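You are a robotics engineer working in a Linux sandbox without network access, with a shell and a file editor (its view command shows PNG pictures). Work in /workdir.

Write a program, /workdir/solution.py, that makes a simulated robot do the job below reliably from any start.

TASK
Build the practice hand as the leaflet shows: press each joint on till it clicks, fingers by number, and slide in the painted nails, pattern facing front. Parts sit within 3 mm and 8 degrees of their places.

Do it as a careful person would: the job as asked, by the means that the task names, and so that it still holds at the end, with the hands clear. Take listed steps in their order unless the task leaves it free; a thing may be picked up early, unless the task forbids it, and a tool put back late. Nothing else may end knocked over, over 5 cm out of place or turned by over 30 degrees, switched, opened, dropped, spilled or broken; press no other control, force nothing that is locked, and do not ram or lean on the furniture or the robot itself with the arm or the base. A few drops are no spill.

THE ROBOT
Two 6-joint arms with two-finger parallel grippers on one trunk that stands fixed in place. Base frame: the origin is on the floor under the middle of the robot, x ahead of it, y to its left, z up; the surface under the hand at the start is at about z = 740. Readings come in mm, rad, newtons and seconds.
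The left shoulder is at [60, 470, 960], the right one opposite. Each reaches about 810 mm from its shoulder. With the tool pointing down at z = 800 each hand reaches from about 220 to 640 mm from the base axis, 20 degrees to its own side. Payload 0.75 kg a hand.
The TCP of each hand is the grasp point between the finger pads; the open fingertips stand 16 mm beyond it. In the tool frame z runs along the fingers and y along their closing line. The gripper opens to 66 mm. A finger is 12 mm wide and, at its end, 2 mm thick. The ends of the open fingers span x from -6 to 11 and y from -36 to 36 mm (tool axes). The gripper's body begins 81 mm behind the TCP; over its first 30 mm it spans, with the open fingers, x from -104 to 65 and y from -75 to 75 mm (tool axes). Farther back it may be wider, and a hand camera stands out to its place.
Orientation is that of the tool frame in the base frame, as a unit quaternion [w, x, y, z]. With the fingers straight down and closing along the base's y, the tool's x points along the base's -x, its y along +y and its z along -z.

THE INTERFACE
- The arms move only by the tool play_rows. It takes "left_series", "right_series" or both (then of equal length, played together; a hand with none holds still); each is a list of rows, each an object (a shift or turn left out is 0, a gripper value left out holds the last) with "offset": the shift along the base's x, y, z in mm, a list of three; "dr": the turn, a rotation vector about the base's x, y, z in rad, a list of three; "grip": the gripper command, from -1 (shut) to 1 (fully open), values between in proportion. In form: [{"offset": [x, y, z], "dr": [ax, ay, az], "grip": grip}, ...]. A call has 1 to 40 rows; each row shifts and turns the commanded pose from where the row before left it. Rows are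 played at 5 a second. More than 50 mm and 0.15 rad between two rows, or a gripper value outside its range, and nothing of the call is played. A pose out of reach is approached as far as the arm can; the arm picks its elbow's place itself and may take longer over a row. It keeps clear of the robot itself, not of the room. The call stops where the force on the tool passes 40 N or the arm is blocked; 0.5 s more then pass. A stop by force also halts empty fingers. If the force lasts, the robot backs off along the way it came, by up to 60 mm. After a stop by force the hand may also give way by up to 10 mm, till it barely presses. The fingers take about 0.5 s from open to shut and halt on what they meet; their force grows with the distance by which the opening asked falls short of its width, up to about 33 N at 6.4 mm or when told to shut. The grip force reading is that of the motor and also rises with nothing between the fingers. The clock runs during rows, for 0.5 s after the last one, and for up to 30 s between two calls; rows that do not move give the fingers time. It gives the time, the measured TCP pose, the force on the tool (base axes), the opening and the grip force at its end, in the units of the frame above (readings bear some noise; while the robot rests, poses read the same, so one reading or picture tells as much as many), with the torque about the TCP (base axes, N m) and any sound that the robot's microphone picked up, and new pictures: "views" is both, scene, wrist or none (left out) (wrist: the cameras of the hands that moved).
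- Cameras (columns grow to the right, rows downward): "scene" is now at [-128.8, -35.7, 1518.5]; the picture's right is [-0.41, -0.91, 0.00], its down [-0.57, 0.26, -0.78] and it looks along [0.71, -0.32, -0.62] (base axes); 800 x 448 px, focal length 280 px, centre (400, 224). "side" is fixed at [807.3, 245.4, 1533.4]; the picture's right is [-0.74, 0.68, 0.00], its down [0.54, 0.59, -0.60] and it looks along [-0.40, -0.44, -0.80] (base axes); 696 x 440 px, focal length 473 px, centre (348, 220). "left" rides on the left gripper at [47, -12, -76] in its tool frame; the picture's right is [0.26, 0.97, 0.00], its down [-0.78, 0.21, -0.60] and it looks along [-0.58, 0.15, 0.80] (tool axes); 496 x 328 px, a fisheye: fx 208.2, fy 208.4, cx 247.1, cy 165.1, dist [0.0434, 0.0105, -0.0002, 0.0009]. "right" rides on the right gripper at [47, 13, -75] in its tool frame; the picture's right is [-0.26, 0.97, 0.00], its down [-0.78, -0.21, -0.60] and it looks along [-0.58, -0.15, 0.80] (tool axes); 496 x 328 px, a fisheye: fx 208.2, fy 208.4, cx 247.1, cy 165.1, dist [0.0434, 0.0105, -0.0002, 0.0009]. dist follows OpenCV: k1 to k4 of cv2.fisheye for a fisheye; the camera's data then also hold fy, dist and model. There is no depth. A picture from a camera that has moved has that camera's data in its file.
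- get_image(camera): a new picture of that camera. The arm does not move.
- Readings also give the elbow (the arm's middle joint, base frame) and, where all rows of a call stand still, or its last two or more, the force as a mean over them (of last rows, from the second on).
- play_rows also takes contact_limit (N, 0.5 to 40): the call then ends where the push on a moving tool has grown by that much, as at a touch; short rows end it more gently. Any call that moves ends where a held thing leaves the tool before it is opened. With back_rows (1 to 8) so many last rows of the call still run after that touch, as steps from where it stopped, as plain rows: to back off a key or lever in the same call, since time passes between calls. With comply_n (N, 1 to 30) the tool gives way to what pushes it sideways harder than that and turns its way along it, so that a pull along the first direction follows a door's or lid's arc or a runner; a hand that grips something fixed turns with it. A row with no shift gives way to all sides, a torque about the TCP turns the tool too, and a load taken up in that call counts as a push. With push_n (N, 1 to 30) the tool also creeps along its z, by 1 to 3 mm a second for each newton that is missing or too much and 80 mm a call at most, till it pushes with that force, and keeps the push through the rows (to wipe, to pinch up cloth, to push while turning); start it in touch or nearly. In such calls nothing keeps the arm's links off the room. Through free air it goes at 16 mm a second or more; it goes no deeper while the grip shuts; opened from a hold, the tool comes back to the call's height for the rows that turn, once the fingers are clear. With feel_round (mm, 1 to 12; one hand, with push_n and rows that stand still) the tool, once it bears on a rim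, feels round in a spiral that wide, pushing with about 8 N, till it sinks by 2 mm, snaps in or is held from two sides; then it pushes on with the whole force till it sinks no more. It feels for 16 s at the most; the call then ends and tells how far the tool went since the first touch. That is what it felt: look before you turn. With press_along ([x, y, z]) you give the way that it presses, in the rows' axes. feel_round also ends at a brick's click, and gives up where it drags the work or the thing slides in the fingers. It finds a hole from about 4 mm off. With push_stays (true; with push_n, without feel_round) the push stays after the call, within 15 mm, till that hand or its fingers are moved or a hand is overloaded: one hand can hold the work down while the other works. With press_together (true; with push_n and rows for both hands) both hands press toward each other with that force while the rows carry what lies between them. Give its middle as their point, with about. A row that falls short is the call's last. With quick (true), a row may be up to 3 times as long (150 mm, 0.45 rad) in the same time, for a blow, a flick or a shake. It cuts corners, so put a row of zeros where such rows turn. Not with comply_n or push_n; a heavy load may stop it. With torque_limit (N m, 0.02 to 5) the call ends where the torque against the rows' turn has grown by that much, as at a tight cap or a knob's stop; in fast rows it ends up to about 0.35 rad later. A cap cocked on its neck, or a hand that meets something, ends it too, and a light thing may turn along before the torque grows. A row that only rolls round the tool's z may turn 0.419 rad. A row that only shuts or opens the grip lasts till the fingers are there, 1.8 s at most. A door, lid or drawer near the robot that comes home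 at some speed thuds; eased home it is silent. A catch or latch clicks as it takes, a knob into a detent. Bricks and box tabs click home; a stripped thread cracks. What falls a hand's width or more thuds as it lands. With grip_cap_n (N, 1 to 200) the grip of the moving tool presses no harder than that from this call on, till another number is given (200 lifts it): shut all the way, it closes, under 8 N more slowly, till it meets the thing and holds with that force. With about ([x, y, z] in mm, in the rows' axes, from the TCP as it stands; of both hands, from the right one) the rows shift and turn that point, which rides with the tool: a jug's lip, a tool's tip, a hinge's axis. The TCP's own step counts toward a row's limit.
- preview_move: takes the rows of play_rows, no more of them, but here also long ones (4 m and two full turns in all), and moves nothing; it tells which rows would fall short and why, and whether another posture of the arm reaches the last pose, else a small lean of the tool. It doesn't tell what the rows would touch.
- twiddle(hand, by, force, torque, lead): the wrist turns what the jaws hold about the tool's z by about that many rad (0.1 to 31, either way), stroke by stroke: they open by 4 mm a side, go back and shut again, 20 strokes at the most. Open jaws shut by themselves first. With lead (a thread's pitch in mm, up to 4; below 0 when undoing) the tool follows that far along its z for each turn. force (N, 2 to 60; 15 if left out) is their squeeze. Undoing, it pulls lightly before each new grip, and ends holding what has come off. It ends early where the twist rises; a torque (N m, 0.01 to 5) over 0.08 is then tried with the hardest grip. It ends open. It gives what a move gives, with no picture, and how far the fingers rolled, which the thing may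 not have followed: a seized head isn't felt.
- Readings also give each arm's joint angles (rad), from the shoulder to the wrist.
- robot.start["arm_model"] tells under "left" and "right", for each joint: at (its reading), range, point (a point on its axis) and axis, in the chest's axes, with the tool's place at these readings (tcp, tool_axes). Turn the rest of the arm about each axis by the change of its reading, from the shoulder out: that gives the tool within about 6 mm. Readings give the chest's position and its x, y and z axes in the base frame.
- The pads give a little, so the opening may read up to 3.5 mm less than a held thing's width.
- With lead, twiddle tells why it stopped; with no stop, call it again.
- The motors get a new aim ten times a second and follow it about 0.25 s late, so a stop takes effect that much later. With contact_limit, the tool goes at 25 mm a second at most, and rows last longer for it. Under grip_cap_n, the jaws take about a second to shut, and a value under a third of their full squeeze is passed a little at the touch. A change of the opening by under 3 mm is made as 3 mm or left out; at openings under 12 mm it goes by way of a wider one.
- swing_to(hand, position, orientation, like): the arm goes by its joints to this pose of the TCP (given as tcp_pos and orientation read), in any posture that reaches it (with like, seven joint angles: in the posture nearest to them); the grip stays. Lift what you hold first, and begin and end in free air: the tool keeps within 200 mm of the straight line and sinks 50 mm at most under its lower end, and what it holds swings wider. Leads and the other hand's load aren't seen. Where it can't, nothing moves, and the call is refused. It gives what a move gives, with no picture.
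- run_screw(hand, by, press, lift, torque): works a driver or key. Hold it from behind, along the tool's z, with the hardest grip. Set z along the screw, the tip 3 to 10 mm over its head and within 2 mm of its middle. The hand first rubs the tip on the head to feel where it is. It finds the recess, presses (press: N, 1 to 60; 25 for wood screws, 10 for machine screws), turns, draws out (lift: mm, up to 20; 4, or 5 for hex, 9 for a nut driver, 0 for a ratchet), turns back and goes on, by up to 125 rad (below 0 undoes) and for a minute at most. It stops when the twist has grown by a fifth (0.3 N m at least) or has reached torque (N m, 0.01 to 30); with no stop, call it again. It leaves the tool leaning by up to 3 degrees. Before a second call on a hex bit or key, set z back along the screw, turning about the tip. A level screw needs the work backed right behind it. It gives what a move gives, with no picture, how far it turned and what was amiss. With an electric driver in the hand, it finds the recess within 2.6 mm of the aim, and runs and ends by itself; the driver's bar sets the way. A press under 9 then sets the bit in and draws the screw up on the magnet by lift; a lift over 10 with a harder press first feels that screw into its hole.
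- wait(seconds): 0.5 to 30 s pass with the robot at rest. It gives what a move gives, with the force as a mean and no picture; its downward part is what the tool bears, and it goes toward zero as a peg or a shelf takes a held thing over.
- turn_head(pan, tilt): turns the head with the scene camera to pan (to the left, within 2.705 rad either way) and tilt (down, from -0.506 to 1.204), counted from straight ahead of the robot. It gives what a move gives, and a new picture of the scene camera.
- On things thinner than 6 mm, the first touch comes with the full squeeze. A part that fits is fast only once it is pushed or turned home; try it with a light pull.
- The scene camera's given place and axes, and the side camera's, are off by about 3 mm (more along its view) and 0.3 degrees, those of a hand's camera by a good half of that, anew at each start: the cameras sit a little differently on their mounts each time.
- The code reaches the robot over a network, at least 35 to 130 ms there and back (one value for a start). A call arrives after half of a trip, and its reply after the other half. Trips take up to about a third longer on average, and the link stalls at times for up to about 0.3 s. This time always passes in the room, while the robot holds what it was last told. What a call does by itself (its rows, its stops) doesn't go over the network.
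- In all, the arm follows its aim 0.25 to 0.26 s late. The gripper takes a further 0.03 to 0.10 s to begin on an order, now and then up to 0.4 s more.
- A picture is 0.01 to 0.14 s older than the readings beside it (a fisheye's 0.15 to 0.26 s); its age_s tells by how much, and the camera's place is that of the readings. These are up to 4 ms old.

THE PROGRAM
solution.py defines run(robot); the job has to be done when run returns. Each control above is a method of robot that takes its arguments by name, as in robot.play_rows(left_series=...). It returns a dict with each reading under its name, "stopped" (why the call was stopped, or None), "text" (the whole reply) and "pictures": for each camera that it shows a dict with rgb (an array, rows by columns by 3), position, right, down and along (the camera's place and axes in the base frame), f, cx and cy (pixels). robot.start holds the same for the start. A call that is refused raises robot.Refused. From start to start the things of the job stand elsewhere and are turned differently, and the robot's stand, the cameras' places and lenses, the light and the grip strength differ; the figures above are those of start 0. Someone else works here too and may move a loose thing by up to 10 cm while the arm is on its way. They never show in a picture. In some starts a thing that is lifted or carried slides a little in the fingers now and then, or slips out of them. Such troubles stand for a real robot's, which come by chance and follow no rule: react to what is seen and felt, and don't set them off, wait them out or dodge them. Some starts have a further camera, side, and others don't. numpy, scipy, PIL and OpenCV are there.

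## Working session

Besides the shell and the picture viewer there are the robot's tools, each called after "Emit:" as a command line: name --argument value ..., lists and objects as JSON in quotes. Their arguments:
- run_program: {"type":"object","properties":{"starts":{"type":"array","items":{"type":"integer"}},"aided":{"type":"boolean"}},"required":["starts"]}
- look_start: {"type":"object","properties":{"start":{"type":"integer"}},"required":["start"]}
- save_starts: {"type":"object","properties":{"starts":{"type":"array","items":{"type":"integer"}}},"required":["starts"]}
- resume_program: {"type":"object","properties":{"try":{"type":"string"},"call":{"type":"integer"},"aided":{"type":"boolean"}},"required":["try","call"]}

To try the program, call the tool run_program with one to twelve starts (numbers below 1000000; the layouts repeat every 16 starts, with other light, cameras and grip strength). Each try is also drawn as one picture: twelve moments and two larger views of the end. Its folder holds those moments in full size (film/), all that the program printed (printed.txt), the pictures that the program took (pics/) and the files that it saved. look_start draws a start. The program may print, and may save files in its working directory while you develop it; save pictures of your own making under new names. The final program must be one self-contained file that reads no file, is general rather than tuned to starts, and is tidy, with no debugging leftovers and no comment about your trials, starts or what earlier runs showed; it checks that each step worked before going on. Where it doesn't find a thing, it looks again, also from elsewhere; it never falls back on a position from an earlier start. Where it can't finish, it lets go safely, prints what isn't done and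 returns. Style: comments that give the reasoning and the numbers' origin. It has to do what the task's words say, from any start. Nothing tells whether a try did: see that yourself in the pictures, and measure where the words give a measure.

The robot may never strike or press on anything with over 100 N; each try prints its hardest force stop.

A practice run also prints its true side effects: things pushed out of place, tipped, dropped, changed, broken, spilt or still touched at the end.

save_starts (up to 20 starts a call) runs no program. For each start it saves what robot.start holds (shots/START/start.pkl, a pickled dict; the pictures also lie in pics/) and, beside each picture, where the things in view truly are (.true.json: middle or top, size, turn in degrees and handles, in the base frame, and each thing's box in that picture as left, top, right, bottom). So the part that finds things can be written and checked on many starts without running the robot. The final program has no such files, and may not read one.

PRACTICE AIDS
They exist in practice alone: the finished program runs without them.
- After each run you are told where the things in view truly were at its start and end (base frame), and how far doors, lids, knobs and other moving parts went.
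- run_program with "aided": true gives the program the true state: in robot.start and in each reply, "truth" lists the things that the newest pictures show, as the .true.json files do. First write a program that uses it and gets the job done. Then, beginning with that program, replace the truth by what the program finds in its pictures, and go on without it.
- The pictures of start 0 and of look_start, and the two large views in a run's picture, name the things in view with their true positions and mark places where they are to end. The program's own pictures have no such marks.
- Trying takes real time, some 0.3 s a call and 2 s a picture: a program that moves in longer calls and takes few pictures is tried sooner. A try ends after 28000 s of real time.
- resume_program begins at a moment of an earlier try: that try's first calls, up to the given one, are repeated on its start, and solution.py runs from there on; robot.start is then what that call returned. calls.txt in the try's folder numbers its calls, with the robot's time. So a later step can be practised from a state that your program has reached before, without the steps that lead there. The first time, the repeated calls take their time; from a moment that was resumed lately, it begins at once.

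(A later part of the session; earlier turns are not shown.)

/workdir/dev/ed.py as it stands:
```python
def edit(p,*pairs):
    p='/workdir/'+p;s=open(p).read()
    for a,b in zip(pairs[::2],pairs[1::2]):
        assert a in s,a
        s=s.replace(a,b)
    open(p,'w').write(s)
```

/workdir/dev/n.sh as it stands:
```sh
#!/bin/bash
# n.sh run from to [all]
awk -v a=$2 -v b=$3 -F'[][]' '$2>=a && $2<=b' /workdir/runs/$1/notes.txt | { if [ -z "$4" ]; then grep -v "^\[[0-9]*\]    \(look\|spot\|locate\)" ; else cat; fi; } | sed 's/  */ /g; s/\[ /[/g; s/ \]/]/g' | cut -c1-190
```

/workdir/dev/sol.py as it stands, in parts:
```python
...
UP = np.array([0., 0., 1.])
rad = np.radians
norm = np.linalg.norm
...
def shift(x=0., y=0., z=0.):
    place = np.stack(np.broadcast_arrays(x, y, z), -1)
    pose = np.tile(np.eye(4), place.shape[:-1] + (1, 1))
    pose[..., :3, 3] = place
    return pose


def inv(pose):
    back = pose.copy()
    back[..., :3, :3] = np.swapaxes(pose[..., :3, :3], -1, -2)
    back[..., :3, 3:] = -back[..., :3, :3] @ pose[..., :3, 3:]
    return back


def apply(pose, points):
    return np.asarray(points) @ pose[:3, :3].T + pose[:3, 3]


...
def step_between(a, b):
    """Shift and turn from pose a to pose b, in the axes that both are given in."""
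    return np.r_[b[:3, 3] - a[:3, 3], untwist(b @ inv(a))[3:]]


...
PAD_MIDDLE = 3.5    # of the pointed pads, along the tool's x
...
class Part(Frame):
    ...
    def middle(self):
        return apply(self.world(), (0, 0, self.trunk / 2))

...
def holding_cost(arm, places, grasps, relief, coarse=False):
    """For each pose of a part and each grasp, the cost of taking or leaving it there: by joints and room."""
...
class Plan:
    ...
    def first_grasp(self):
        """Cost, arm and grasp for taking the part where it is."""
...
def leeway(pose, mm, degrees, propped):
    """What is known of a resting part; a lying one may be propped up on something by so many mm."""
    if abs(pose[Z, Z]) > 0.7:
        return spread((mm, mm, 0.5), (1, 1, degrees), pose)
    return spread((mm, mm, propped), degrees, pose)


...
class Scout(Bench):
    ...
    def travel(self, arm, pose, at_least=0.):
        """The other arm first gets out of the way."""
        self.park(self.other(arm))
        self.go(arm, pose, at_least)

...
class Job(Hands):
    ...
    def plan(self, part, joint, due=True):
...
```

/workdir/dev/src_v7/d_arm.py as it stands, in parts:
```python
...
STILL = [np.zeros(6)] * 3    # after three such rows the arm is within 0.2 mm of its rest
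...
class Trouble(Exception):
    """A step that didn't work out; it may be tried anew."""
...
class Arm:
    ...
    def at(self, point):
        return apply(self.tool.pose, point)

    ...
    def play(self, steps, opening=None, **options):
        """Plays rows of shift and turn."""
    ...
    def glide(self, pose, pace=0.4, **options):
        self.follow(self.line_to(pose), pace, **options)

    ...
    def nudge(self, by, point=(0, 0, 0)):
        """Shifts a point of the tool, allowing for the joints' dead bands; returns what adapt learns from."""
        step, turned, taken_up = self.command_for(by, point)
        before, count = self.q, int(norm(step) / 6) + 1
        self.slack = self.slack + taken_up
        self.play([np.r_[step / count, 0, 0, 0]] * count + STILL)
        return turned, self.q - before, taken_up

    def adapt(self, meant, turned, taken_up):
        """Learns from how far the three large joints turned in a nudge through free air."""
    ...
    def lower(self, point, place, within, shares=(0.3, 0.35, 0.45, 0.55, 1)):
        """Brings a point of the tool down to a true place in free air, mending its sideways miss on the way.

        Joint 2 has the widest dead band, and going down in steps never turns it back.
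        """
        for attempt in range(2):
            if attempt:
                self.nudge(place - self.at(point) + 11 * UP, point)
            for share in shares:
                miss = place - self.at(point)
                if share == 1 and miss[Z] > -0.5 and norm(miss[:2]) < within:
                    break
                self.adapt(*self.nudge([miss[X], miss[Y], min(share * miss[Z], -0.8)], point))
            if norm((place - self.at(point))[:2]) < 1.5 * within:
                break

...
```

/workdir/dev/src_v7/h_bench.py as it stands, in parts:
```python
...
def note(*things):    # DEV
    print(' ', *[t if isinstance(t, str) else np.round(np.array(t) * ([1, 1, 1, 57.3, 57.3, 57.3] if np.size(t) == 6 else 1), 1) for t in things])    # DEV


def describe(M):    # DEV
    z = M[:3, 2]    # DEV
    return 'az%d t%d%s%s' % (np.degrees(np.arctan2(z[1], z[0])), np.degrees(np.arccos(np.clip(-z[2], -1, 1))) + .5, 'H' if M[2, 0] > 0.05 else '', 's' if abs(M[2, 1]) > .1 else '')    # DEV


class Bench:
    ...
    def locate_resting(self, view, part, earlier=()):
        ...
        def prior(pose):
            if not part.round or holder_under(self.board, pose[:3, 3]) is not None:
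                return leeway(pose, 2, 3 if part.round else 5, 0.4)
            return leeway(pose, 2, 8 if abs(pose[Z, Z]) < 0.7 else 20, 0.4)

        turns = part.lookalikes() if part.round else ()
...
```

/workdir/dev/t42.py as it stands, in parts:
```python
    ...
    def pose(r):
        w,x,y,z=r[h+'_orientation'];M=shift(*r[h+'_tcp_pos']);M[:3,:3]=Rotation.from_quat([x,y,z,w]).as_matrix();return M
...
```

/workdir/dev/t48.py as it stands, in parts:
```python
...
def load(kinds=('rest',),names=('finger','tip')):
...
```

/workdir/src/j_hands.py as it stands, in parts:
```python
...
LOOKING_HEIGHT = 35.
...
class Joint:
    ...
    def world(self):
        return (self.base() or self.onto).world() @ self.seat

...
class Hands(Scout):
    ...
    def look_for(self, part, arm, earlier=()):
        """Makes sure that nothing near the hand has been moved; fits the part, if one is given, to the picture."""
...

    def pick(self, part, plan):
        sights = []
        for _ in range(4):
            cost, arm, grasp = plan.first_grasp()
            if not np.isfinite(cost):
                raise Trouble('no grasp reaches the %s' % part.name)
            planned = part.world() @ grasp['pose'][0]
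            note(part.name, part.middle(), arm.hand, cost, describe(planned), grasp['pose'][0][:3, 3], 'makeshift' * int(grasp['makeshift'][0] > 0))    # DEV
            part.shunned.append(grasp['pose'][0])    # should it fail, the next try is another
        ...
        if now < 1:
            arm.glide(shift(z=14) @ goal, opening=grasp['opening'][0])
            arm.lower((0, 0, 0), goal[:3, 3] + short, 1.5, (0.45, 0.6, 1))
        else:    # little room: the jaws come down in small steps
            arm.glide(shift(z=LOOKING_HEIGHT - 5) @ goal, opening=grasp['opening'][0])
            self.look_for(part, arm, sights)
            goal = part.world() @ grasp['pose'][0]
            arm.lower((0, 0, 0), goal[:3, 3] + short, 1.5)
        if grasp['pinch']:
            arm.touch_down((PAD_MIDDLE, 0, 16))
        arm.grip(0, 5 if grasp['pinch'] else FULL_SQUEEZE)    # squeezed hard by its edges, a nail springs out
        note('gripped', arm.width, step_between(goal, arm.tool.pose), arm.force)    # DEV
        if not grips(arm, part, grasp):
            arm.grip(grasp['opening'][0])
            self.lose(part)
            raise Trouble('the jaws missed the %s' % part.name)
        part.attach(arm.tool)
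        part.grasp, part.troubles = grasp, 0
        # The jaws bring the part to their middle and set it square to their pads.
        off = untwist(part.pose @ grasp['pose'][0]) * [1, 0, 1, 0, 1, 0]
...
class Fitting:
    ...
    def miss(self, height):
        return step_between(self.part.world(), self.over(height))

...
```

```bash
cd /workdir; dev/n.sh 057_start42 583 636 all | cut -c1-220; echo; dev/n.sh 057_start42 169 204 all | cut -c1-200; ls runs/057_start42/pics | sed -n '/^58/p;/^59/p;/^60/p'
```

```text
[583] ===== tip 1 t=1196
[583] tip [552.6 -370.6 751.2] right 7.1 az-22 t40H [-0.1 9.6 -2.4] makeshift
[586] look r board 126/141 [0.2 0.1 -0.1 0.1 0. 0.] stand [-1.4 -0.6 1.5]
[588] look r board 103/122 [0.3 -0. -0.2 -0.1 0. -0.2] stand [-1.4 -0.6 1.5]
[588] locate tip 32/45 [-1.2 4.4 0.8 6.8 -2.6 6.4] [10, -13, 13, 9, -8, -7, 8, 0, 13, 6, -12, -9, 14]
[590] look r board 99/114 [-0.2 0.2 0.1 0. 0.2 0.1] stand [-1.4 -0.6 1.5]
[590] locate tip 97/126 [-0.7 -0.3 34.3 -177.5 1.5 -1.1] [21, -20, 46, 27, -20, -5, 0, -6, 26, 6, -16, -26, 31]
[590] locate tip 49/64 [-0. 0.1 -0.1 -0.5 0.3 0.5]
[600] TEXT ['stopped in row 3 (right hand): the force on the tool passed its limit at 44 N (the readings are from after the stop); the commanded pose is now the measured one'] stopped in row
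[600] TROUBLE the right hand was stopped: stopped in row 3 (right hand): the force on the tool passed its limit at 44 N (the readings are from after the stop); the commanded pose is now the 
[602] ===== tip 1 t=1255
[602] tip [551.8 -371.8 754.1] right 5.5 az-25 t47s [-0. -10.3 25.3]
[605] look r board 42/53 [-0. 0.5 -0.1 0.1 -0.1 -0.1] stand [-1.4 -0.6 1.5]
[607] look r board 75/86 [1.6 -1. -1. -0.1 -0.3 0.1] stand [-1.4 -0.6 1.5]
[607] locate tip 14/61 FAILED [3.1 -0.7 0.7 -0.8 10.7 -0.9] [-43, -52, -71, -91, -50, -54, -76, -42, -61, -71, -60, -57, -37]
[607] TROUBLE the tip is not where it was
[609] ===== tip 1 t=1275
[612] look r board 111/119 [0.5 0.3 0.3 0.2 -0.3 0.] stand [-1.4 -0.6 1.5]
[614] look r board 138/165 stand 14/16 palm 7/7 [0.8 0.9 -0.9 0.1 -0.3 0.2] stand [-2.2 -0.4 1.4]
[616] look r board 139/173 stand 28/28 palm 16/16 finger2 6/8 finger4 9/13 finger5 21/26 [0.7 0.9 -0.3 -0.1 -0.1 0.] stand [-2. 1. 2.6]
[618] look r board 127/146 [0.2 0.5 -0.1 0.3 -0.2 0.1] stand [-2. 1. 2.6]
[618] spot [558. -370.] tip 119 0.76
[618] found tip [554. -369.6 749.] lying
[618] tip [554. -369.6 749.] right 7.1 az-66 t30H [12.4 3.8 21.1] makeshift
[620] look r board 213/238 stand 9/9 [-0. 1.3 -1.4 0. 0.4 -0.2] stand [-2.1 1. 2.6]
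[622] look r board 91/106 [0.4 -0.5 0.1 0.2 -0.1 -0.1] stand [-2.1 1. 2.6]
[622] locate tip 59/63 [0.1 0.1 0.6 -0.7 -1.7 -2.7] [68, -8, -17, -17, 17, 16, 25, 26, 56, 36, 12, -18]
[627] gripped 36.8 [0.9 -0.1 -0.5 -0. 0.1 -0.3] [-2.3 -0.3 3.2]
[629] look r board 65/77 [0. -0.3 0.5 0. -0. -0.] stand [-2.1 1. 2.6]
[629] locate tip 72/81 [-0.2 -0.3 0.7 -0.2 -2.5 2.5] [79, -3, -23, -19, 15, 12, 30, -17, 54, 31, 18, -30]
[629] in hand [-0.9 1.3 0.4 1.6 3.1 -0.2]
[631] look r board 23/24 [-0.1 -0.2 0.2 -0.1 -0.1 0.] stand [-2.1 1. 2.6]
[631] locate tip 72/82 [0. -0. 0. 0. 0.1 -0.7]
[634] put [0.1 1.1 1.4 -0.3 0.2 0.4] [-4.5 -5.1 5.7] at [335. -145. 748.8] az91 t31H lying
[636] tip [335. -145. 748.8] right 3.9 az165 t45 [8.9 -5.1 25.3]

[169] put [-0.2 -0.5 0.1 0.7 -0.9 -0.] [1.4 -0.4 5.8] at [390. -60. 748.9] az83 t7 lying
[171] finger 1 [390. -60. 748.9] right 2.8 az90 t38H [0. 6.5 23.5]
[173] look r board 16/16 stand 31/31 [0.8 -0.2 -0.4 -0.1 0. -0.1] stand [-0.1 -0.3 -1.]
[173] locate finger 1 55/59 [0.7 -0. 0.2 6.5 -0.2 0.9] [44, -43, -52, 12, -41, 34, 13, 33, 46, 32, 10, -30, 47]
[173] replan 0.0 3.0 [0.5 -0.8 -2.7 6.5 -0.9 -0.2]
[173] finger 1 [390.6 -60.1 747.3] right 5.8 az88 t45H [0. 6.5 29.5]
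[175] look r board 18/18 stand 33/34 [0.2 -0.4 -0.3 -0. -0. 0.1] stand [-0.1 -0.2 -1.]
[175] locate finger 1 119/143 [-0.1 0. 0.7 -1.5 2.7 71.3] [105, -80, -98, 34, -74, 64, 49, 69, 85, 73, 116, -57, 70]
[175] locate finger 1 56/69 [-0. 0.1 -0. 0.2 -0.1 -2.7]
[175] replan 3.0 inf [-5.6 -0.3 -3. -1.7 -68.5 -5.2]
[175] finger 1 [390.7 -60.8 747.8] right 5.9 az97 t42H [6.3 1.7 23.5]
[177] look r board 15/15 stand 31/31 [0.3 0. -0.1 0. -0. -0.2] stand [-0.1 -0.1 -1.]
[177] locate finger 1 180/217 [0. -0.3 -0.3 -0.3 -0.8 -0.9] [140, 98, 152, 34, 48, 77, 125, 132, 210, -34, -79, -130, 125]
[177] locate finger 1 45/51 [0.1 -0.2 -0.1 -0.5 -0.7 -6.6]
[177] replan 3.1 inf [0.8 0.3 -0.7 1. 7.6 -0.7]
[177] finger 1 [390.9 -60.4 747.5] right 5.8 az87 t50 [8.9 5.1 19.3]
[179] look r board 54/54 stand 31/46 palm 10/10 [-0.2 0.3 -0.3 -0.3 0.1 0.1] stand [-0.1 -0.5 -1.]
[179] locate finger 1 206/261 [-0.4 0.5 0.1 0.3 1.6 4.6] [143, -14, -40, -18, 33, 81, 148, 137, 189, -73, -131, -165, 134]
[179] locate finger 1 50/69 [0. 0.2 0.9 -3.1 4. 2.1]
[179] replan 3.0 6.2 [-2.2 0.1 1.9 -6.2 -6.8 -0.6]
[179] TROUBLE the finger 1 looks different from every side
[181] ===== finger 1 t=410
[181] finger 1 [389.9 -61.4 748.9] right 3.9 az97 t37Hs [6.3 1.7 29.5]
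[183] look r board 16/16 stand 27/29 [0.6 0.3 -0.3 -0. 0. -0.] stand [-0.1 -0.3 -1.]
[183] locate finger 1 57/63 [0.2 -0.6 -0.2 1.7 1.6 -5.6] [55, 2, 4, 29, 21, 16, 28, 47, -1, -10, -33, -52]
[183] replan 1.1 6.3 [2.4 0.3 0.3 -0.8 5.7 2.1]
[183] finger 1 [391.1 -61.2 749.] right 2.8 az87 t36H [5.6 3.3 23.5]
[185] look r board 19/19 stand 29/31 [-0.2 0.1 -0.2 -0. 0. 0.] stand [-0.1 -0.3 -1.]
[185] locate finger 1 131/148 [-0.1 0.1 0.1 -0.9 0.5 7.9] [95, 52, 43, 35, 50, 46, 84, 84, 160, -12, -56, -76, 91]
[185] locate finger 1 63/69 [0. -0.1 -0.1 -0.2 -0.3 -2.]
[185] replan 0.0 3.4 [-1.1 -0. 0.1 -0.5 -5.9 -0.7]
[185] finger 1 [390.9 -61.3 749.1] right 3.0 az101 t28Hs [7.5 2. 28.5]
[187] look r board 20/20 stand 30/30 [0.6 0.3 -0.3 -0. -0. -0.1] stand [-0. -0.2 -1.]
[187] locate finger 1 179/222 [0.1 -0.1 -0.8 1.2 -6.1 4.7] [141, 87, 129, 92, 57, 72, 126, 143, 153, -21, -78, -124, 140]
[187] locate finger 1 61/67 [-0. 0.1 -0.1 0.7 -0.6 -10.]
[187] replan 0.1 inf [0.5 0.1 -3.5 6.8 5.4 -0.3]
[187] finger 1 [390.8 -60.3 747.5] right 5.8 az85 t43H [5.6 3.3 23.5]
[189] look r board 20/20 stand 32/36 [0.1 -0.2 -0. 0. -0.1 -0.] stand [-0. -0.2 -1.]
[189] locate finger 1 218/245 [-0.1 -0. -0.1 0.4 -1.3 0.7] [187, 98, 174, 71, 95, 116, 175, 168, 251, -35, -100, -145, 170]
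[189] locate finger 1 56/61 [-0. 0.1 0.5 -1. 2.8 -0.5]
[191] look r board 10/10 stand 38/40 [-0.3 -0.2 -0.5 0. 0.1 0.] stand [-0.1 -0.1 -1.]
[191] locate finger 1 267/301 [-0.2 0. -0.3 0.6 -1.4 0.6] [231, 160, 233, 92, 115, 143, 230, 213, 299, -43, -131, -169, 215]
[191] locate finger 1 51/58 [-0.1 0.2 0. 0.5 0.3 0.]
[197] gripped 17.6 [0.4 1.5 1.1 -1.4 0.5 -0.2] [-3.8 -3.5 4.3]
[199] look r board 9/9 stand 46/60 [-0.1 0.1 1. -0.2 -0.1 0.1] stand [-0.1 -0.3 -1.]
[199] locate finger 1 66/81 [-0.3 -0.1 -1. -0.8 1.2 -1.1] [49, -22, -52, 0, 16, 26, 27, 27, 25, -15, -63, -68]
[199] in hand [-0.7 0. 0.3 0.8 -0.1 0.8]
[201] look r board 24/26 stand 17/24 [-0.4 -0.5 0.1 -0.2 -0. 0.] stand [-0.1 -0.4 -1.]
[201] locate finger 1 49/56 [0.5 0. 0.2 -0.4 -0.5 0.1]
[204] put [1.5 -0.7 0.9 0.2 0.1 -0.8] [1.5 -0.5 4.6] at [390. 25. 753.9] az90 t52
581_right.json
581_right.png
588_right.json
588_right.png
590_right.json
590_right.png
598_left.json
598_left.png
605_left.json
605_left.png
607_left.json
607_left.png
```

```bash
cd /workdir/dev; python off.py ../runs/057_start42 588 590 607 622 -t locate -s 4 -z 60 2>&1 | tail -3; ls ../runs/057_start42/pics | wc -l
```

```text
340
```

View /workdir/v/a.png

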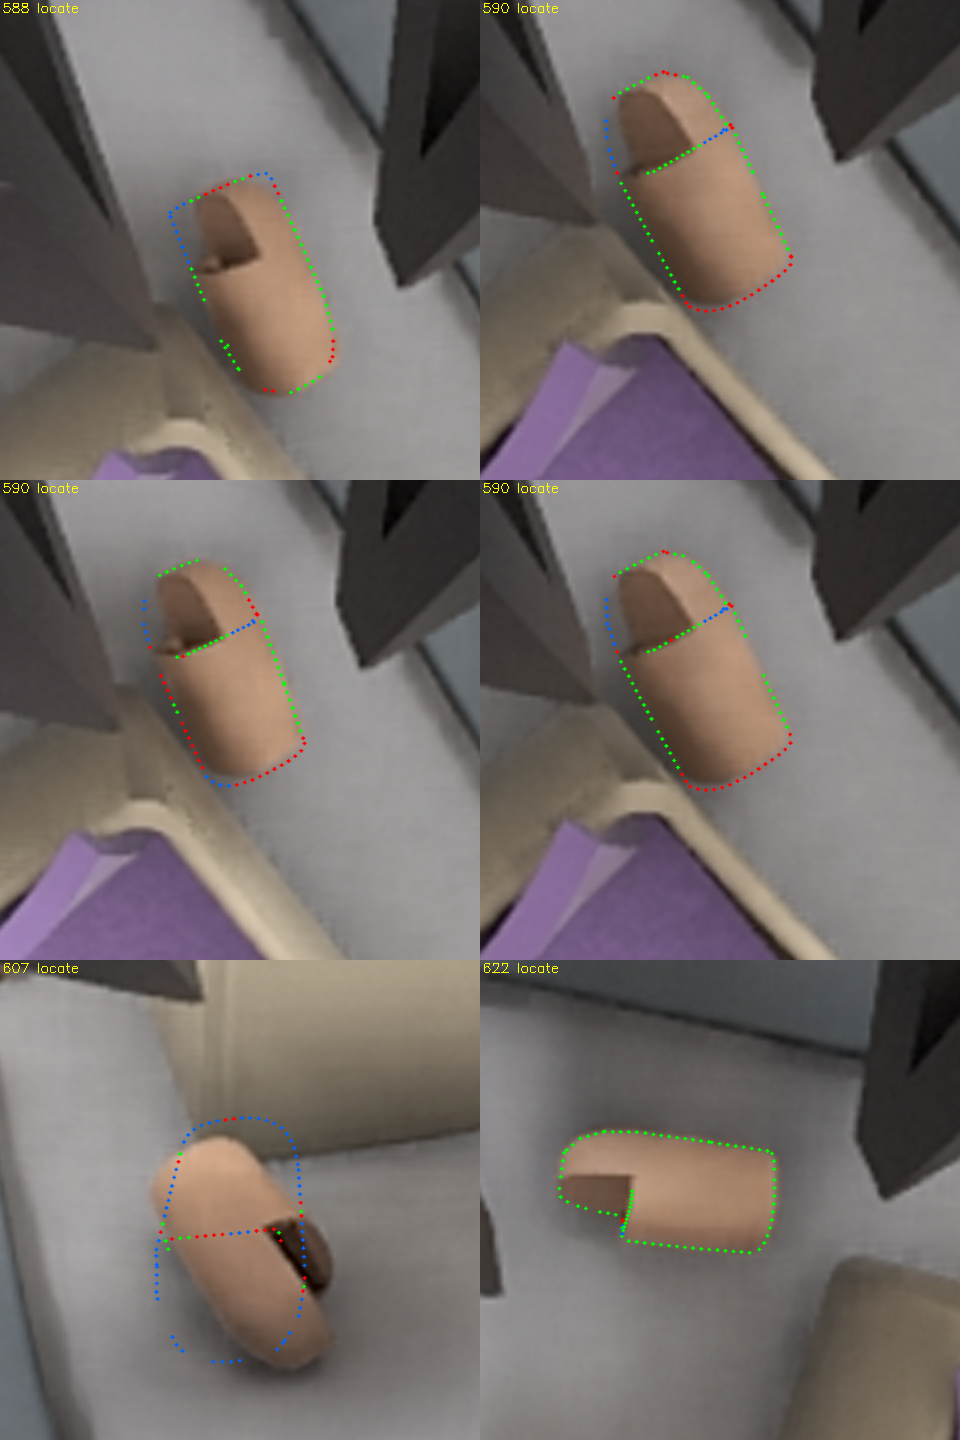

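```bash
cd /workdir; python - <<'E'
import json,glob
seen={}
for st in range(16):
    T={}
    for f in glob.glob(f'shots/{st}/pics/*.true.json'):
        d=json.load(open(f))
        d=d if isinstance(d,list) else d.get('things',d)
        for t in d:
            if any(k in t['name'] for k in('finger','thumb')) and t.get('tilt',0)>20: T[tuple(t['centre'])]=t
    print(st,' | '.join('%s %d,%d,%.1f t%d'%(t['name'][9:],*t['centre'],t['tilt']) for t in T.values()))
E
sed -n 1,149p src/a_math.py | grep -n 'def spread' -A14
```

```text
0 thumb 471,-427,748.0 t91 | fingertip 525,-183,757.0 t91 | fingertip 525,-239,757.0 t91 | fingertip 548,-343,757.0 t90 | fingertip 663,-341,750.0 t116
1 thumb 401,-277,748.0 t91 | fingertip 563,-163,757.0 t91 | fingertip 566,-203,757.0 t91 | fingertip 518,-160,757.0 t91 | fingertip 488,-408,749.0 t91
2 thumb 412,-299,748.0 t91 | fingertip 557,-147,757.0 t91 | fingertip 590,37,757.0 t91 | fingertip 550,-209,757.0 t90 | fingertip 696,-211,749.0 t91 | fingertip 494,-278,757.0 t90
3 thumb 470,-382,748.0 t91 | fingertip 498,69,757.0 t91 | fingertip 521,-152,757.0 t91 | fingertip 573,-160,757.0 t91 | fingertip 681,-308,749.0 t91
4 thumb 377,-273,748.0 t91 | fingertip 573,-209,757.0 t91 | finger 457,-321,756.0 t90 | fingertip 678,-248,749.0 t91
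5 thumb 409,-309,748.0 t91 | fingertip 633,-223,757.0 t91 | fingertip 572,-202,757.0 t91 | fingertip 513,-378,749.0 t91
6 thumb 398,-291,748.0 t91 | fingertip 629,-181,757.0 t91 | fingertip 459,-47,757.0 t91 | fingertip 518,-130,757.0 t91 | fingertip 636,-271,757.0 t91
7 thumb 424,-317,751.0 t107 | fingertip 638,-193,757.0 t91 | fingertip 518,-237,757.0 t91 | fingertip 458,-105,757.0 t91 | fingertip 575,-327,757.0 t91 | fingertip 712,-326,749.0 t91
8 thumb 458,-363,748.0 t91 | fingertip 581,-202,757.0 t91 | fingertip 560,-162,757.0 t91 | fingertip 518,50,757.0 t91 | fingertip 688,-198,749.0 t91
9 thumb 407,-312,748.0 t91 | fingertip 583,41,757.0 t91 | fingertip 559,-176,757.0 t91 | fingertip 504,-388,749.0 t90
10 thumb 447,-274,756.0 t91 | fingertip 524,87,757.0 t91 | finger 490,-144,756.0 t91 | fingertip 574,-212,757.0 t91 | fingertip 521,-239,757.0 t91 | fingertip 704,-342,749.0 t91
11 thumb 429,-290,749.0 t91 | fingertip 558,-173,757.0 t91 | finger 473,-143,756.0 t91 | fingertip 562,-257,757.0 t91 | fingertip 565,48,757.0 t91 | fingertip 600,-378,749.0 t90 | fingertip 712,-267,749.0 t91
12 thumb 475,-293,756.0 t91 | fingertip 636,-182,757.0 t91 | finger 461,-338,756.0 t90 | fingertip 550,-231,757.0 t91 | fingertip 616,-347,757.0 t91
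13 thumb 375,-262,748.0 t91 | fingertip 583,44,757.0 t91 | fingertip 578,-193,757.0 t91 | fingertip 737,-288,749.0 t91 | fingertip 575,-326,757.0 t91
14 thumb 394,-260,748.0 t91 | fingertip 541,-135,757.0 t91 | finger 486,-137,756.0 t91 | fingertip 580,-130,757.0 t91 | fingertip 577,-201,757.0 t91 | finger 481,-183,756.0 t91 | fingertip 667,-162,749.0 t91
15 thumb 420,-285,748.0 t91 | fingertip 512,-200,757.0 t91 | finger 461,-145,756.0 t91 | fingertip 546,-218,757.0 t91 | fingertip 462,-103,757.0 t91 | fingertip 727,-335,749.0 t91
```

```bash
cd /workdir; cat src/c_vision.py
```

```text
# ---------------------------------------------------------------- fitting shapes to pictures

# log(R / G) and log(B / G) of the coloured things, against white; measured in the hands' pictures.
HUES = {'skin': (0.21, -0.17), 'green': (-0.2, -0.12), 'orange': (0.55, -0.25), 'blue': (-0.3, 0.19),
        'pink': (0.4, 0.2), 'purple': (0.22, 0.52), 'board': (-0.1, 0.08), 'table': (-0.035, 0.055)}


def hue_of(colours):
    logs = np.log(colours + 2)
    return logs[..., [0, 2]] - logs[..., [1]]


def shows(hues, paint):
    """Whether each hue is that of a paint; shade deepens it, and gloss and blur pale it."""
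    share = (hues @ [1, 1j]) / (np.asarray(paint) @ [1, 1j])
    return (np.abs(np.angle(share)) < 0.42) & (np.abs(share) > 0.55) & (np.abs(share) < 1.9)


def edge_probes():
    """For each pair of paints, the mix of R, G and B that rises from the second to the first.

    Hue is used where it differs, as shadows leave it alone. Where neither hue nor
    brightness differs much, the edge's sign is open and it counts for little.
    """
    colours = np.array(list(PAINT.values()), float)
    bright = colours.mean(1)
    hue = colours / bright[:, None]
    by_hue = hue[:, None] - hue[None]
    by_light = np.log(bright[:, None] / bright[None])
    coloured = norm(by_hue, axis=2) > 0.25
    vague = ~coloured & (np.abs(by_light) <= 0.3)
    return np.where(coloured[..., None], unit(by_hue), np.where(vague, 1, np.sign(by_light))[..., None] / 3), vague


PROBE, VAGUE = edge_probes()
TELLING_HUE = np.array([HUES[name] if name in HUES and norm(HUES[name]) > 0.2 else (9, 9) for name in PAINT])
GAMMA = 1.4    # undoes enough of the tone curve that bright things measure no wider than they are


def camera_pose(picture):
    u, _, v = np.linalg.svd(np.c_[picture['right'], picture['down'], picture['along']])
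    pose = shift(*picture['position'])
    pose[:3, :3] = u @ v
    return pose


class View:
    """A picture, the frame of its camera and the bodies that are expected in it."""

    def __init__(self, picture, frame, bodies, tints=()):
        self.image = picture['rgb'].astype(np.float32)
        self.tint = np.median(tints, axis=0) if len(tints) else np.zeros(2)
        self.frame, self.bodies = frame, list(bodies)
        self.focal = np.array([picture['f'], picture.get('fy', picture['f'])])
        self.centre = np.array([picture['cx'], picture['cy']])
        self.fisheye = picture.get('dist')

    def bend(self, angle):
        return np.polyval(np.r_[self.fisheye[::-1], 1], angle ** 2)

    def project(self, points):
        """Pixels of points that are given in the camera's axes."""
        if self.fisheye is None:
            return self.centre + self.focal * points[:, :2] / np.maximum(points[:, 2:], 1)
        aside = np.hypot(points[:, X], points[:, Y]) + 1e-9
        angle = np.arctan2(aside, points[:, Z])
        return self.centre + self.focal * points[:, :2] * (angle * self.bend(angle) / aside)[:, None]

    def pixels(self, points):
        return self.project(apply(inv(self.frame.world()), points))

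    def rays(self, pixels):
        flat = (pixels - self.centre) / self.focal
        if self.fisheye is None:
            return unit(np.c_[flat, np.ones(len(flat))])
        angle = radius = norm(flat, axis=1) + 1e-9
        for _ in range(6):
            angle = radius / self.bend(angle)
        return np.c_[flat * (np.sin(angle) / radius)[:, None], np.cos(angle)]

    def inside(self, pixels, margin=4):
        within = ((pixels > margin) & (pixels < np.array(self.image.shape[1::-1]) - 1 - margin)).all(1)
        # The fisheye's picture is black outside a circle of 235 px.
        return within if self.fisheye is None else within & (norm(pixels - self.centre, axis=1) < 235 - margin)

    def cast(self, rays, bodies=None):
        """Depth, paint and body number of what each ray meets first."""
        camera = self.frame.world()
        depth, paint, owner = np.full(len(rays), 1e4), np.full(len(rays), INK['room']), np.full(len(rays), -1)
        for number, body in enumerate(self.bodies if bodies is None else bodies):
            local = inv(body.world()) @ camera
            turned = rays @ local[:3, :3].T
            for solid in body.solids:
                reach = solid.hit(local[:3, 3], turned)
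                nearer = reach < depth
                depth[nearer], paint[nearer], owner[nearer] = reach[nearer], solid.paint, number
        return depth, paint, owner

    def outline(self, bodies, gap=3.):
        """Points some px apart on the visible edges of bodies, with normals and the paints on both sides."""
        found = []
        for number, body in enumerate(bodies):
            seen = inv(self.frame.world()) @ body.world()
            eye = inv(seen)[:3, 3]
            for shape in body.shapes:
                edges = shape.outline(eye)
                if not len(edges):
                    continue
                start, end = shape.points[edges[:, 0]], shape.points[edges[:, 1]]
                length = self.focal[0] * np.arccos(np.clip((unit(start - eye) * unit(end - eye)).sum(1), -1, 1))
                length = np.minimum(length, np.sqrt(60 * length))    # long straight edges need few points
                run = np.r_[0, np.cumsum(length)]
                pitch = np.clip(run[-1] / 16, 1, gap)
                at = np.arange(pitch / 2, run[-1], pitch)
                edge = np.searchsorted(run, at) - 1
                local = start[edge] + (end - start)[edge] * ((at - run[edge]) / length[edge])[:, None]
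                paints = (shape.inner, shape.outer) if isinstance(shape, Mark) else (-1, -1)
                found.append((local, apply(seen, local), unit((end - start)[edge]) @ seen[:3, :3].T,
                              np.tile([number, self.bodies.index(body), *paints], (len(at), 1))))
        if not found:
            return None
        local, point, tangent, tag = map(np.concatenate, zip(*found))
        keep = self.inside(self.project(point)) & (point[:, Z] > 10) & (norm(point, axis=1) > 30)
        local, point, tangent, tag = local[keep], point[keep], tangent[keep], tag[keep]
        pixel, distance = self.project(point), norm(point, axis=1)
        normal = unit(self.project(point + 0.01 * tangent) - pixel)[:, ::-1] * [1, -1]
        rays = np.vstack([unit(point), self.rays(pixel + 1.2 * normal), self.rays(pixel - 1.2 * normal)])
        depth, paint, owner = (a.reshape(3, -1) for a in self.cast(rays))
        mark = tag[:, 2] >= 0
        inner, outer = np.where(mark, tag[:, 2], paint[1]), np.where(mark, tag[:, 3], paint[2])
        keep = depth[0] > distance - np.where(mark, 1.5, 0.3)
        # Leave out what grazes something in front, and edges between equal paints.
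        in_front = (owner[1:] != tag[:, 1]) & (depth[1:] < distance - 6)
        keep &= ~(in_front & (paint[1:] != INK['table']) & (paint[1:] != INK['board'])).any(0)
        keep &= (inner != outer) | (np.abs(depth[1] - depth[2]) > 12) & (inner == INK['skin'])
        if not keep.any():
            return None
        own = owner[1:] == tag[:, 1]
        outward = np.where(own[0] == own[1], np.sign(depth[1] - depth[2]), own[1] * 2 - 1) * ~mark
        found = {'local': local, 'pixel': pixel, 'normal': normal, 'body': tag[:, 0], 'outward': outward,
                 'doubt': np.hypot(1, 0.4 * self.focal[0] / distance),    # the shapes are true to about 0.2 mm
                 'probe': PROBE[inner, outer], 'vague': VAGUE[inner, outer],
                 'hue': TELLING_HUE[np.where(outward > 0, outer, inner)]}
        return {name: values[keep] for name, values in found.items()}

    def find_edges(self, outline, reach):
        """Offset along each normal (px) of the best edge within reach, and how much it counts."""
        offsets = np.arange(-reach - 1.5, reach + 1.6, 0.5)
        normal = outline['normal'][:, None]
        across = outline['pixel'][:, None] + normal * offsets[:, None]
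        colour = sum(cv2.remap(self.image, (across + k * normal[..., ::-1] * [1, -1]).astype(np.float32), None,
                               cv2.INTER_CUBIC, borderMode=cv2.BORDER_REPLICATE) for k in (-1, 0, 1)) / 3
        colour = np.maximum(colour, 1) / np.exp(np.insert(self.tint, 1, 0))
        level = colour.mean((1, 2), keepdims=True)
        light = colour ** GAMMA / (colour ** GAMMA).mean((1, 2), keepdims=True) * level / (level + 25)
        rise = (light[:, 4:] + light[:, 3:-1] - light[:, 1:-3] - light[:, :-4]) / (2 * GAMMA)
        slope = (rise * outline['probe'][:, None]).sum(2)
        slope = np.where(outline['vague'][:, None], np.abs(slope), slope)
        # What lies behind a part may have any colour; failing a clear edge, any step counts where its paint ends.
        painted = np.pad(shows(hue_of(colour), outline['hue'][:, None]) * 1, ((0, 0), (2, 2)), 'edge')
        ends = (painted[:, :-8] - painted[:, 8:]) * outline['outward'][:, None] > 0
        failing = ends.any(1) & (slope.max(1) < 0.06)
        slope[failing] = (0.4 * norm(rise, axis=2) * cv2.dilate(np.uint8(ends), np.ones((1, 5))))[failing]
        middle, offsets = slope[:, 1:-1], offsets[3:-3]
        peak = (middle >= slope[:, :-2]) & (middle > slope[:, 2:])
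        score = peak * np.minimum(middle, 0.15 + 0.2 * middle) * np.exp(-0.5 * (offsets / reach) ** 2)
        best = score.argmax(1)
        before, top, after = (slope[np.arange(len(best)), best + k] for k in range(3))
        weight = np.clip((top - 0.025) / 0.06, 0, 1) * (score.max(1) > 0) * np.where(outline['vague'], 0.3, 1)
        offset = offsets[best] + 0.25 * (before - after) / np.minimum(before - 2 * top + after, -1e-9)
        return np.where(weight > 0, offset, 0), weight

    def best_shift(self, outline, reach):
        """The shift of the whole outline (px) that lays it on the most edges."""
        stride = 2 if reach > 12 else 1
        image = cv2.GaussianBlur(self.image, (0, 0), 0.6 + 0.6 * stride)
        level = cv2.blur(image.mean(2), (7, 7))[..., None] + 25
        slopes = np.dstack([cv2.Sobel(image, cv2.CV_32F, *d) / level for d in ((1, 0), (0, 1))]) * (1 + stride) / 6
        slopes = np.pad(slopes, ((reach, reach), (reach, reach), (0, 0)))
        steps = np.arange(-reach, reach + 1, stride)
        votes = np.zeros((len(steps), len(steps)))
        sure = ~outline['vague']
        for (u, v), normal, probe in zip(np.round(outline['pixel'][sure]).astype(int), outline['normal'][sure],
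                                         outline['probe'][sure]):
            window = slopes[v:v + 2 * reach + 1:stride, u:u + 2 * reach + 1:stride]
            votes += np.clip(window @ np.outer(normal, probe).ravel(), -0.05, 0.12)
        votes -= 0.1 * max(votes.max(), 1e-6) * (steps ** 2 + steps[:, None] ** 2) / reach ** 2
        row, column = np.unravel_index(votes.argmax(), votes.shape)
        return steps[[column, row]]

    def equations(self, outline, bodies, goal, frames):
        """How each outline point moves with each frame's pose and each body's swelling; how far its goal is (px)."""
        camera = self.frame.world()
        placed = np.array([body.world() for body in bodies])[outline['body']]
        world = np.einsum('nij,nj->ni', placed[:, :3, :3], outline['local']) + placed[:, :3, 3]
        point = apply(inv(camera), world)
        pixel, normal = self.project(point), outline['normal']
        slope = np.stack([((self.project(point + 0.01 * e) - pixel) * normal).sum(1) / 0.01 for e in np.eye(3)], 1)
        slope = slope @ camera[:3, :3].T
        columns = []
        for frame in frames:
            sign = np.array([(frame in body.chain()) - (frame in self.frame.chain()) for body in bodies])
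            pose = frame.world()
            columns.append(np.c_[slope @ pose[:3, :3], np.cross(world - pose[:3, 3], slope) @ pose[:3, :3]]
                           * sign[outline['body'], None])
        columns.append(np.eye(len(bodies))[outline['body']] * outline['outward'][:, None])
        return np.hstack(columns), ((goal - pixel) * normal).sum(1)


def spread(mm, degrees, axes=np.eye(4)):
    """Inverse covariance of a pose that is known to so many mm and degrees (one number or one for each axis).

    With axes, the pose itself, the numbers count in its parent's axes instead of its own.
    """
    turned = np.kron(np.eye(2), axes[:3, :3])
    return turned.T @ np.diag(1 / np.r_[np.broadcast_to(mm, 3), rad(np.broadcast_to(degrees, 3))] ** 2) @ turned


def sliding(mm, degrees):
    """What is known of a thing that may have slid and turned so far on a level top."""
    return spread((mm, mm, 0.02), (0.02, 0.02, degrees))


class Fit:
    """Moves frames till the outlines of bodies lie on the edges in the views.

    free gives each frame that may move the inverse covariance of its present pose, or of its home. Blur
    makes a body look some 0.3 px wider or narrower; that is fitted too, or it would pass for distance.
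    """

    def __init__(self, views, bodies, free, reaches=(5, 3, 2), search=0):
        self.frames, self.bodies = list(free), list(bodies)
        before = [frame.pose if frame.home is None else frame.home for frame in self.frames]
        prior = block_diag(*free.values(), np.eye(len(bodies)) / 0.3 ** 2)
        self.swelling = np.zeros(len(bodies))
        for stage, reach in enumerate(reaches):
            matches = []
            for view in views:
                outline = view.outline(self.bodies)
                if outline:
                    if search and not stage:
                        outline['pixel'] += view.best_shift(outline, search)
                    offset, weight = view.find_edges(outline, reach)
                    matches.append((view, outline, outline['pixel'] + outline['normal'] * offset[:, None], weight))
            for k in range(5):
                self.normal = prior.copy()
                pull = -prior @ np.concatenate([untwist(inv(b) @ f.pose) for b, f in zip(before, self.frames)]
                                               + [self.swelling])
                scale = max(0.45, 0.3 * reach * 0.7 ** k)    # px; wider misses count less and less
                self.hits, self.tried = np.zeros((2, len(self.bodies)))
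                self.marks = 0      # points of marks that were found, less those that weren't
                self.misses = []    # px, of the edges that were found
                for view, outline, goal, weight in matches:
                    slopes, miss = view.equations(outline, self.bodies, goal, self.frames)
                    miss -= self.swelling[outline['body']] * outline['outward']
                    doubt = scale * outline['doubt']
                    trust = weight / (2 * doubt) ** 2 / (1 + (miss / doubt) ** 2 * bool(k or stage))
                    self.normal += (slopes.T * trust) @ slopes
                    pull += slopes.T @ (trust * miss)
                    sure = ~outline['vague']
                    self.misses += list(miss[sure & (weight > 0)])
                    np.add.at(self.tried, outline['body'], sure)
                    hit = sure & (weight > 0) & (np.abs(miss) < 0.8 * outline['doubt'])
                    np.add.at(self.hits, outline['body'], hit)
                    self.marks += (2 * hit - 1)[sure & (outline['outward'] == 0)].sum()
                change = np.linalg.solve(self.normal, pull)
                self.swelling += change[6 * len(free):]
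                for frame, six in zip(self.frames, change[:6 * len(free)].reshape(-1, 6)):
                    frame.pose = frame.pose @ twist(six)

    def share(self, body=None):
        """The part of a body's outline (or of all) that lies on edges."""
        pick = slice(None) if body is None else self.bodies.index(body)
        return np.sum(self.hits[pick]) / max(np.sum(self.tried[pick]), 1)

    def merit(self):
        """For comparing guesses: the outline that is found less that which isn't; marks tell the most."""
        return 2 * self.hits.sum() - self.tried.sum() + 2 * self.marks

    def information(self, frame):
        i = 6 * self.frames.index(frame)
        return np.linalg.inv(np.linalg.inv(self.normal)[i:i + 6, i:i + 6])
```

```bash
cd /workdir; python - <<'E'
import sys; sys.path.insert(0,'dev')
from ed import edit
src=open('src/j_hands.py').read()
a=src.index("    def pick(self, part, plan):"); b=src.index("        if grasp['pinch']:\n            arm.touch_down")
new='''    def reach_for(self, part, arm, grasp, relief, sights):
        """Brings the open jaws round a part, unless a close look shows that it lies otherwise than was planned for."""
        planned, opening = part.world() @ grasp['pose'][0], grasp['opening'][0]

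        def cost(tool):
            return holding_cost(arm, tool[None] @ inv(grasp['pose']), grasp, relief)[0, 0]

        def revised():
            sights.append(self.look_for(part, arm, sights))
            tool = part.world() @ grasp['pose'][0]
            if cost(tool) < cost(planned) + 2.5 and norm(step_between(planned, tool)[3:]) < 0.5:
                return tool
            note('replan', cost(planned), cost(tool), step_between(planned, tool))    # DEV

        self.travel(arm, planned, LOOKING_HEIGHT)
        if arm.at((0, 0, 0))[Z] > planned[Z, 3] + LOOKING_HEIGHT + 25:
            self.look_for(None, arm)
            arm.glide(shift(z=LOOKING_HEIGHT + 10) @ planned, opening=opening)
        goal = revised()
        tight = goal is not None and cost(goal) >= 1    # then the jaws come down in small steps, after one more look
        if tight:
            arm.glide(shift(z=LOOKING_HEIGHT - 5) @ goal, opening=opening)
            goal = revised()
        if goal is None:
            return False
        pads = (PAD_MIDDLE, 0, 10)
        place = apply(goal, pads) + 3.5 * UP * grasp['pinch']    # under a fallen nail the ground is found by touch
        if tight:
            arm.lower(pads, place, 1.5)
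        else:
            arm.glide(shift(z=14) @ goal, opening=opening)
            arm.lower(pads, place, 1.5, (0.45, 0.6, 1))
        note('reached', step_between(goal, arm.tool.pose), arm.force)    # DEV
        if arm.at(pads)[Z] > place[Z] + 5:
            raise Trouble('the jaws were held up over the %s' % part.name)
        return True

    def pick(self, part, plan):
        sights = []
        for _ in range(4):
            cost, arm, grasp = plan.first_grasp()
            if not np.isfinite(cost):
                raise Trouble('no grasp reaches the %s' % part.name)
            note(part.name, part.middle(), arm.hand, cost, describe(part.world() @ grasp['pose'][0]), grasp['pose'][0][:3, 3], 'makeshift' * int(grasp['makeshift'][0] > 0))    # DEV
            part.shunned.append(grasp['pose'][0])    # should it fail, the next try is another
            if self.reach_for(part, arm, grasp, plan.relief, sights):
                break
            part.shunned.pop()
        else:
            raise Trouble('the %s looks different from every side' % part.name)
'''
src=src[:a]+new+src[b:]
src=src.replace("note('gripped', arm.width, step_between(goal, arm.tool.pose), arm.force)","note('gripped', arm.width, arm.force)")
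open('src/j_hands.py','w').write(src)
edit('src/d_arm.py','''        """Brings a point of the tool down to a true place in free air, mending its sideways miss on the way.
''','''        """Brings a point of the tool down to a true place, mending its sideways miss on the way, unless it is held up.
''',
'''                self.adapt(*self.nudge([miss[X], miss[Y], min(share * miss[Z], -0.8)], point))
''','''                down = min(share * miss[Z], -0.8)
                turns = self.nudge([miss[X], miss[Y], down], point)
                lag = (self.at(point) - place + miss)[Z] - down
                if lag > 4 and self.force[Z] > 6:    # more than the joints' friction accounts for
                    note('LAG', lag, self.force)    # DEV
                    return self.play([np.r_[lag * UP, 0, 0, 0]] + STILL)
                self.adapt(*turns)
''')
edit('src/h_bench.py','''            return leeway(pose, 2, 8 if abs(pose[Z, Z]) < 0.7 else 20, 0.4)
''','''            pitch = np.r_[0, 0, 0, np.cross(pose[Z, :3], UP)] / rad(1.5)    # a single view tells little of it
            return leeway(pose, 2, 8 if abs(pose[Z, Z]) < 0.7 else 20, 0.4) + np.outer(pitch, pitch)
''')
E
sed -i 's/most=5/most=10/' solution.py; cat solution.py; python dev/build.py; cat dev/n.sh; cd dev; timeout 500 python t30.py 10 | cut -c1-300
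```

```text
import sys; sys.path.insert(0,'/workdir/dev')
from rig import go
def run(robot):
    go(robot,most=10)
#!/bin/bash
# n.sh run from to [all]
awk -v a=$2 -v b=$3 -F'[][]' '$2>=a && $2<=b' /workdir/runs/$1/notes.txt | { if [ -z "$4" ]; then grep -v "^\[[0-9]*\]    \(look\|spot\|locate\)" ; else cat; fi; } | sed 's/  */ /g; s/\[ /[/g; s/ \]/]/g' | cut -c1-190
== start 10 17
   | tip@574,-212 6.6 r az100 t10* | tip@335,-60 3.3 r az105 t53 | tip@335,25 0.8 l az-135 t52 > az-90 t52 5s
   | tip@510,-371 5.3 r az149 t15H | tip@390,-60 2.8 r az90 t45 | tip@390,-60 0.3 r az0 t45 > az89 t45 5s
   | tip@521,-239 6.5 r az91 t40* | tip@390,25 4.4 l az-74 t53 | tip@335,25 1.9 r az120 t52 > az90 t52 5s
   | tip@703,-342 8.3 r az-18 t30* | tip@390,-60 3.1 r az0 t45 | tip@390,-60 0.6 r az0 t45 > az90 t45 5s
   | tip@523,87 6.1 l az-54 t29H | tip@335,110 3.4 l az-105 t53 | tip@335,25 0.8 r az120 t52 > az90 t52 5s
   | nail 1@605,-238 7.3 r az90 t52 > station3 az89 t52 | nail 1@538,-35 1.2 l az-90 t68 > az-90 t68 1s
   | nail 2@605,-318 5.8 r az90 t30 > station0 az90 t30 | nail 2@605,-238 2.4 r az90 t52 > az90 t52 1s
   | nail 4@605,-158 1.4 r az90 t45 > az90 t45 0s
   | nail 3@605,-198 1.4 r az90 t52 > az89 t52 0s
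   | nail 5@605,-278 0.8 r az90 t37 > az90 t37 0s
The hand is built.
   calls 653 rows 4836 spare -0.05 41s
```

Emit:
run_program --starts '[58,45]' --aided true

```text
start 58: the program ran to its end; ended at 2453 s after 1126 calls; force stops 0; side effects: none; picture: runs/058_start58/film.png
truly, at the start (base frame, mm): wrist cuff middle [482.0, 153.0, 759.0], turned -77.0 degrees; painted nail middle [605.0, -238.0, 769.0], turned -90.0 degrees; painted nail middle [605.0, -318.0, 769.0], turned -90.0 degrees; painted nail middle [605.0, -198.0, 769.0], turned -90.0 degrees; painted nail middle [605.0, -158.0, 769.0], turned -90.0 degrees; painted nail middle [605.0, -278.0, 769.0], turned -90.0 degrees; practice palm middle [588.0, 138.0, 795.0], turned -90.0 degrees; practice thumb middle [447.0, -274.0, 756.0], turned -79.0 degrees; practice fingertip middle [524.0, 87.0, 757.0], turned 36.0 degrees; practice finger middle [490.0, -145.0, 756.0], turned -10.0 degrees; practice fingertip middle [574.0, -212.0, 757.0], turned -170.0 degrees; practice finger middle [475.0, -318.0, 779.0], turned -90.0 degrees; practice fingertip middle [521.0, -240.0, 757.0], turned -179.0 degrees; practice finger middle [475.0, -198.0, 776.0], turned -90.0 degrees; practice fingertip middle [704.0, -343.0, 749.0], turned 162.0 degrees; practice finger middle [475.0, -238.0, 770.0], turned -90.0 degrees
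truly, at the end (base frame, mm): wrist cuff middle [544.0, -47.0, 777.0], turned -91.0 degrees; painted nail middle [605.0, -238.0, 769.0], turned -90.0 degrees; painted nail middle [605.0, -318.0, 769.0], turned -90.0 degrees; painted nail middle [605.0, -198.0, 769.0], turned -90.0 degrees; painted nail middle [605.0, -158.0, 769.0], turned -90.0 degrees; painted nail middle [605.0, -278.0, 769.0], turned -90.0 degrees; practice palm middle [545.0, -31.0, 835.0], turned -92.0 degrees; practice thumb middle [547.0, 26.0, 859.0], turned -90.0 degrees; practice fingertip middle [547.0, 26.0, 887.0], turned -92.0 degrees; practice finger middle [546.0, -9.0, 900.0], turned -93.0 degrees; practice fingertip middle [546.0, -9.0, 936.0], turned -93.0 degrees; practice finger middle [545.0, -34.0, 904.0], turned -93.0 degrees; practice fingertip middle [387.0, -63.0, 758.0], turned -91.0 degrees; practice finger middle [544.0, -60.0, 902.0], turned -93.0 degrees; practice fingertip middle [704.0, -343.0, 749.0], turned 162.0 degrees; practice finger middle [543.0, -85.0, 895.0], turned -93.0 degrees
Trouble: the finger 1 is not where it was
Trouble: the finger 1 was not found
Trouble: the finger 1 is not where it was
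Trouble: the jaws missed the tip
Trouble: the tip looks different from every side
Trouble: the tip looks different from every side
Trouble: no grasp reaches the tip
Trouble: no grasp reaches the tip
Trouble: no grasp reaches the tip
Trouble: no grasp reaches the tip
Trouble: no grasp reaches the tip
Trouble: no grasp reaches the tip
Trouble: no grasp reaches the tip
Trouble: no grasp reaches the tip
Trouble: no grasp reaches the tip
stopped early
calls 1126 real 2796 s cpu 217

start 45: the program ran to its end; ended at 2840 s after 1485 calls; force stops 0; side effects: none; picture: runs/058_start45/film.png
truly, at the start (base frame, mm): wrist cuff middle [485.0, 53.0, 759.0], turned 8.0 degrees; painted nail middle [605.0, -238.0, 769.0], turned -90.0 degrees; painted nail middle [605.0, -318.0, 769.0], turned -90.0 degrees; painted nail middle [605.0, -198.0, 769.0], turned -90.0 degrees; painted nail middle [605.0, -158.0, 769.0], turned -90.0 degrees; painted nail middle [605.0, -278.0, 769.0], turned -90.0 degrees; practice palm middle [588.0, 138.0, 795.0], turned -90.0 degrees; practice thumb middle [375.0, -262.0, 748.0], turned -107.0 degrees; practice fingertip middle [583.0, 43.0, 757.0], turned 178.0 degrees; practice finger middle [475.0, -158.0, 774.0], turned -90.0 degrees; practice fingertip middle [538.0, -198.0, 766.0], turned -90.0 degrees; practice finger middle [475.0, -318.0, 779.0], turned -90.0 degrees; practice fingertip middle [578.0, -193.0, 757.0], turned -6.0 degrees; practice finger middle [475.0, -198.0, 776.0], turned -90.0 degrees; practice fingertip middle [737.0, -288.0, 749.0], turned 59.0 degrees; practice finger middle [475.0, -238.0, 770.0], turned -90.0 degrees
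truly, at the end (base frame, mm): wrist cuff middle [544.0, -49.0, 777.0], turned -87.0 degrees; painted nail middle [537.0, 25.0, 902.0], turned -87.0 degrees; painted nail middle [538.0, -11.0, 951.0], turned -90.0 degrees; painted nail middle [539.0, -36.0, 960.0], turned -91.0 degrees; painted nail middle [540.0, -61.0, 955.0], turned -93.0 degrees; painted nail middle [542.0, -88.0, 942.0], turned -91.0 degrees; practice palm middle [543.0, -33.0, 835.0], turned -88.0 degrees; practice thumb middle [541.0, 25.0, 859.0], turned -85.0 degrees; practice fingertip middle [541.0, 25.0, 887.0], turned -86.0 degrees; practice finger middle [542.0, -10.0, 900.0], turned -87.0 degrees; practice fingertip middle [542.0, -11.0, 936.0], turned -91.0 degrees; practice finger middle [543.0, -36.0, 904.0], turned -89.0 degrees; practice fingertip middle [543.0, -36.0, 945.0], turned -91.0 degrees; practice finger middle [544.0, -61.0, 902.0], turned -88.0 degrees; practice fingertip middle [544.0, -61.0, 940.0], turned -89.0 degrees; practice finger middle [545.0, -86.0, 895.0], turned -88.0 degrees
Trouble: the finger 1 looks different from every side
Trouble: the left hand was stopped: stopped in row 6 (left hand): the held thing left the tool; the commanded pose is now the measured one
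Trouble: the nail 1 has not stayed in
Trouble: the nail 1 has not stayed in
The hand is built.
calls 1485 real 3776 s cpu 175
```

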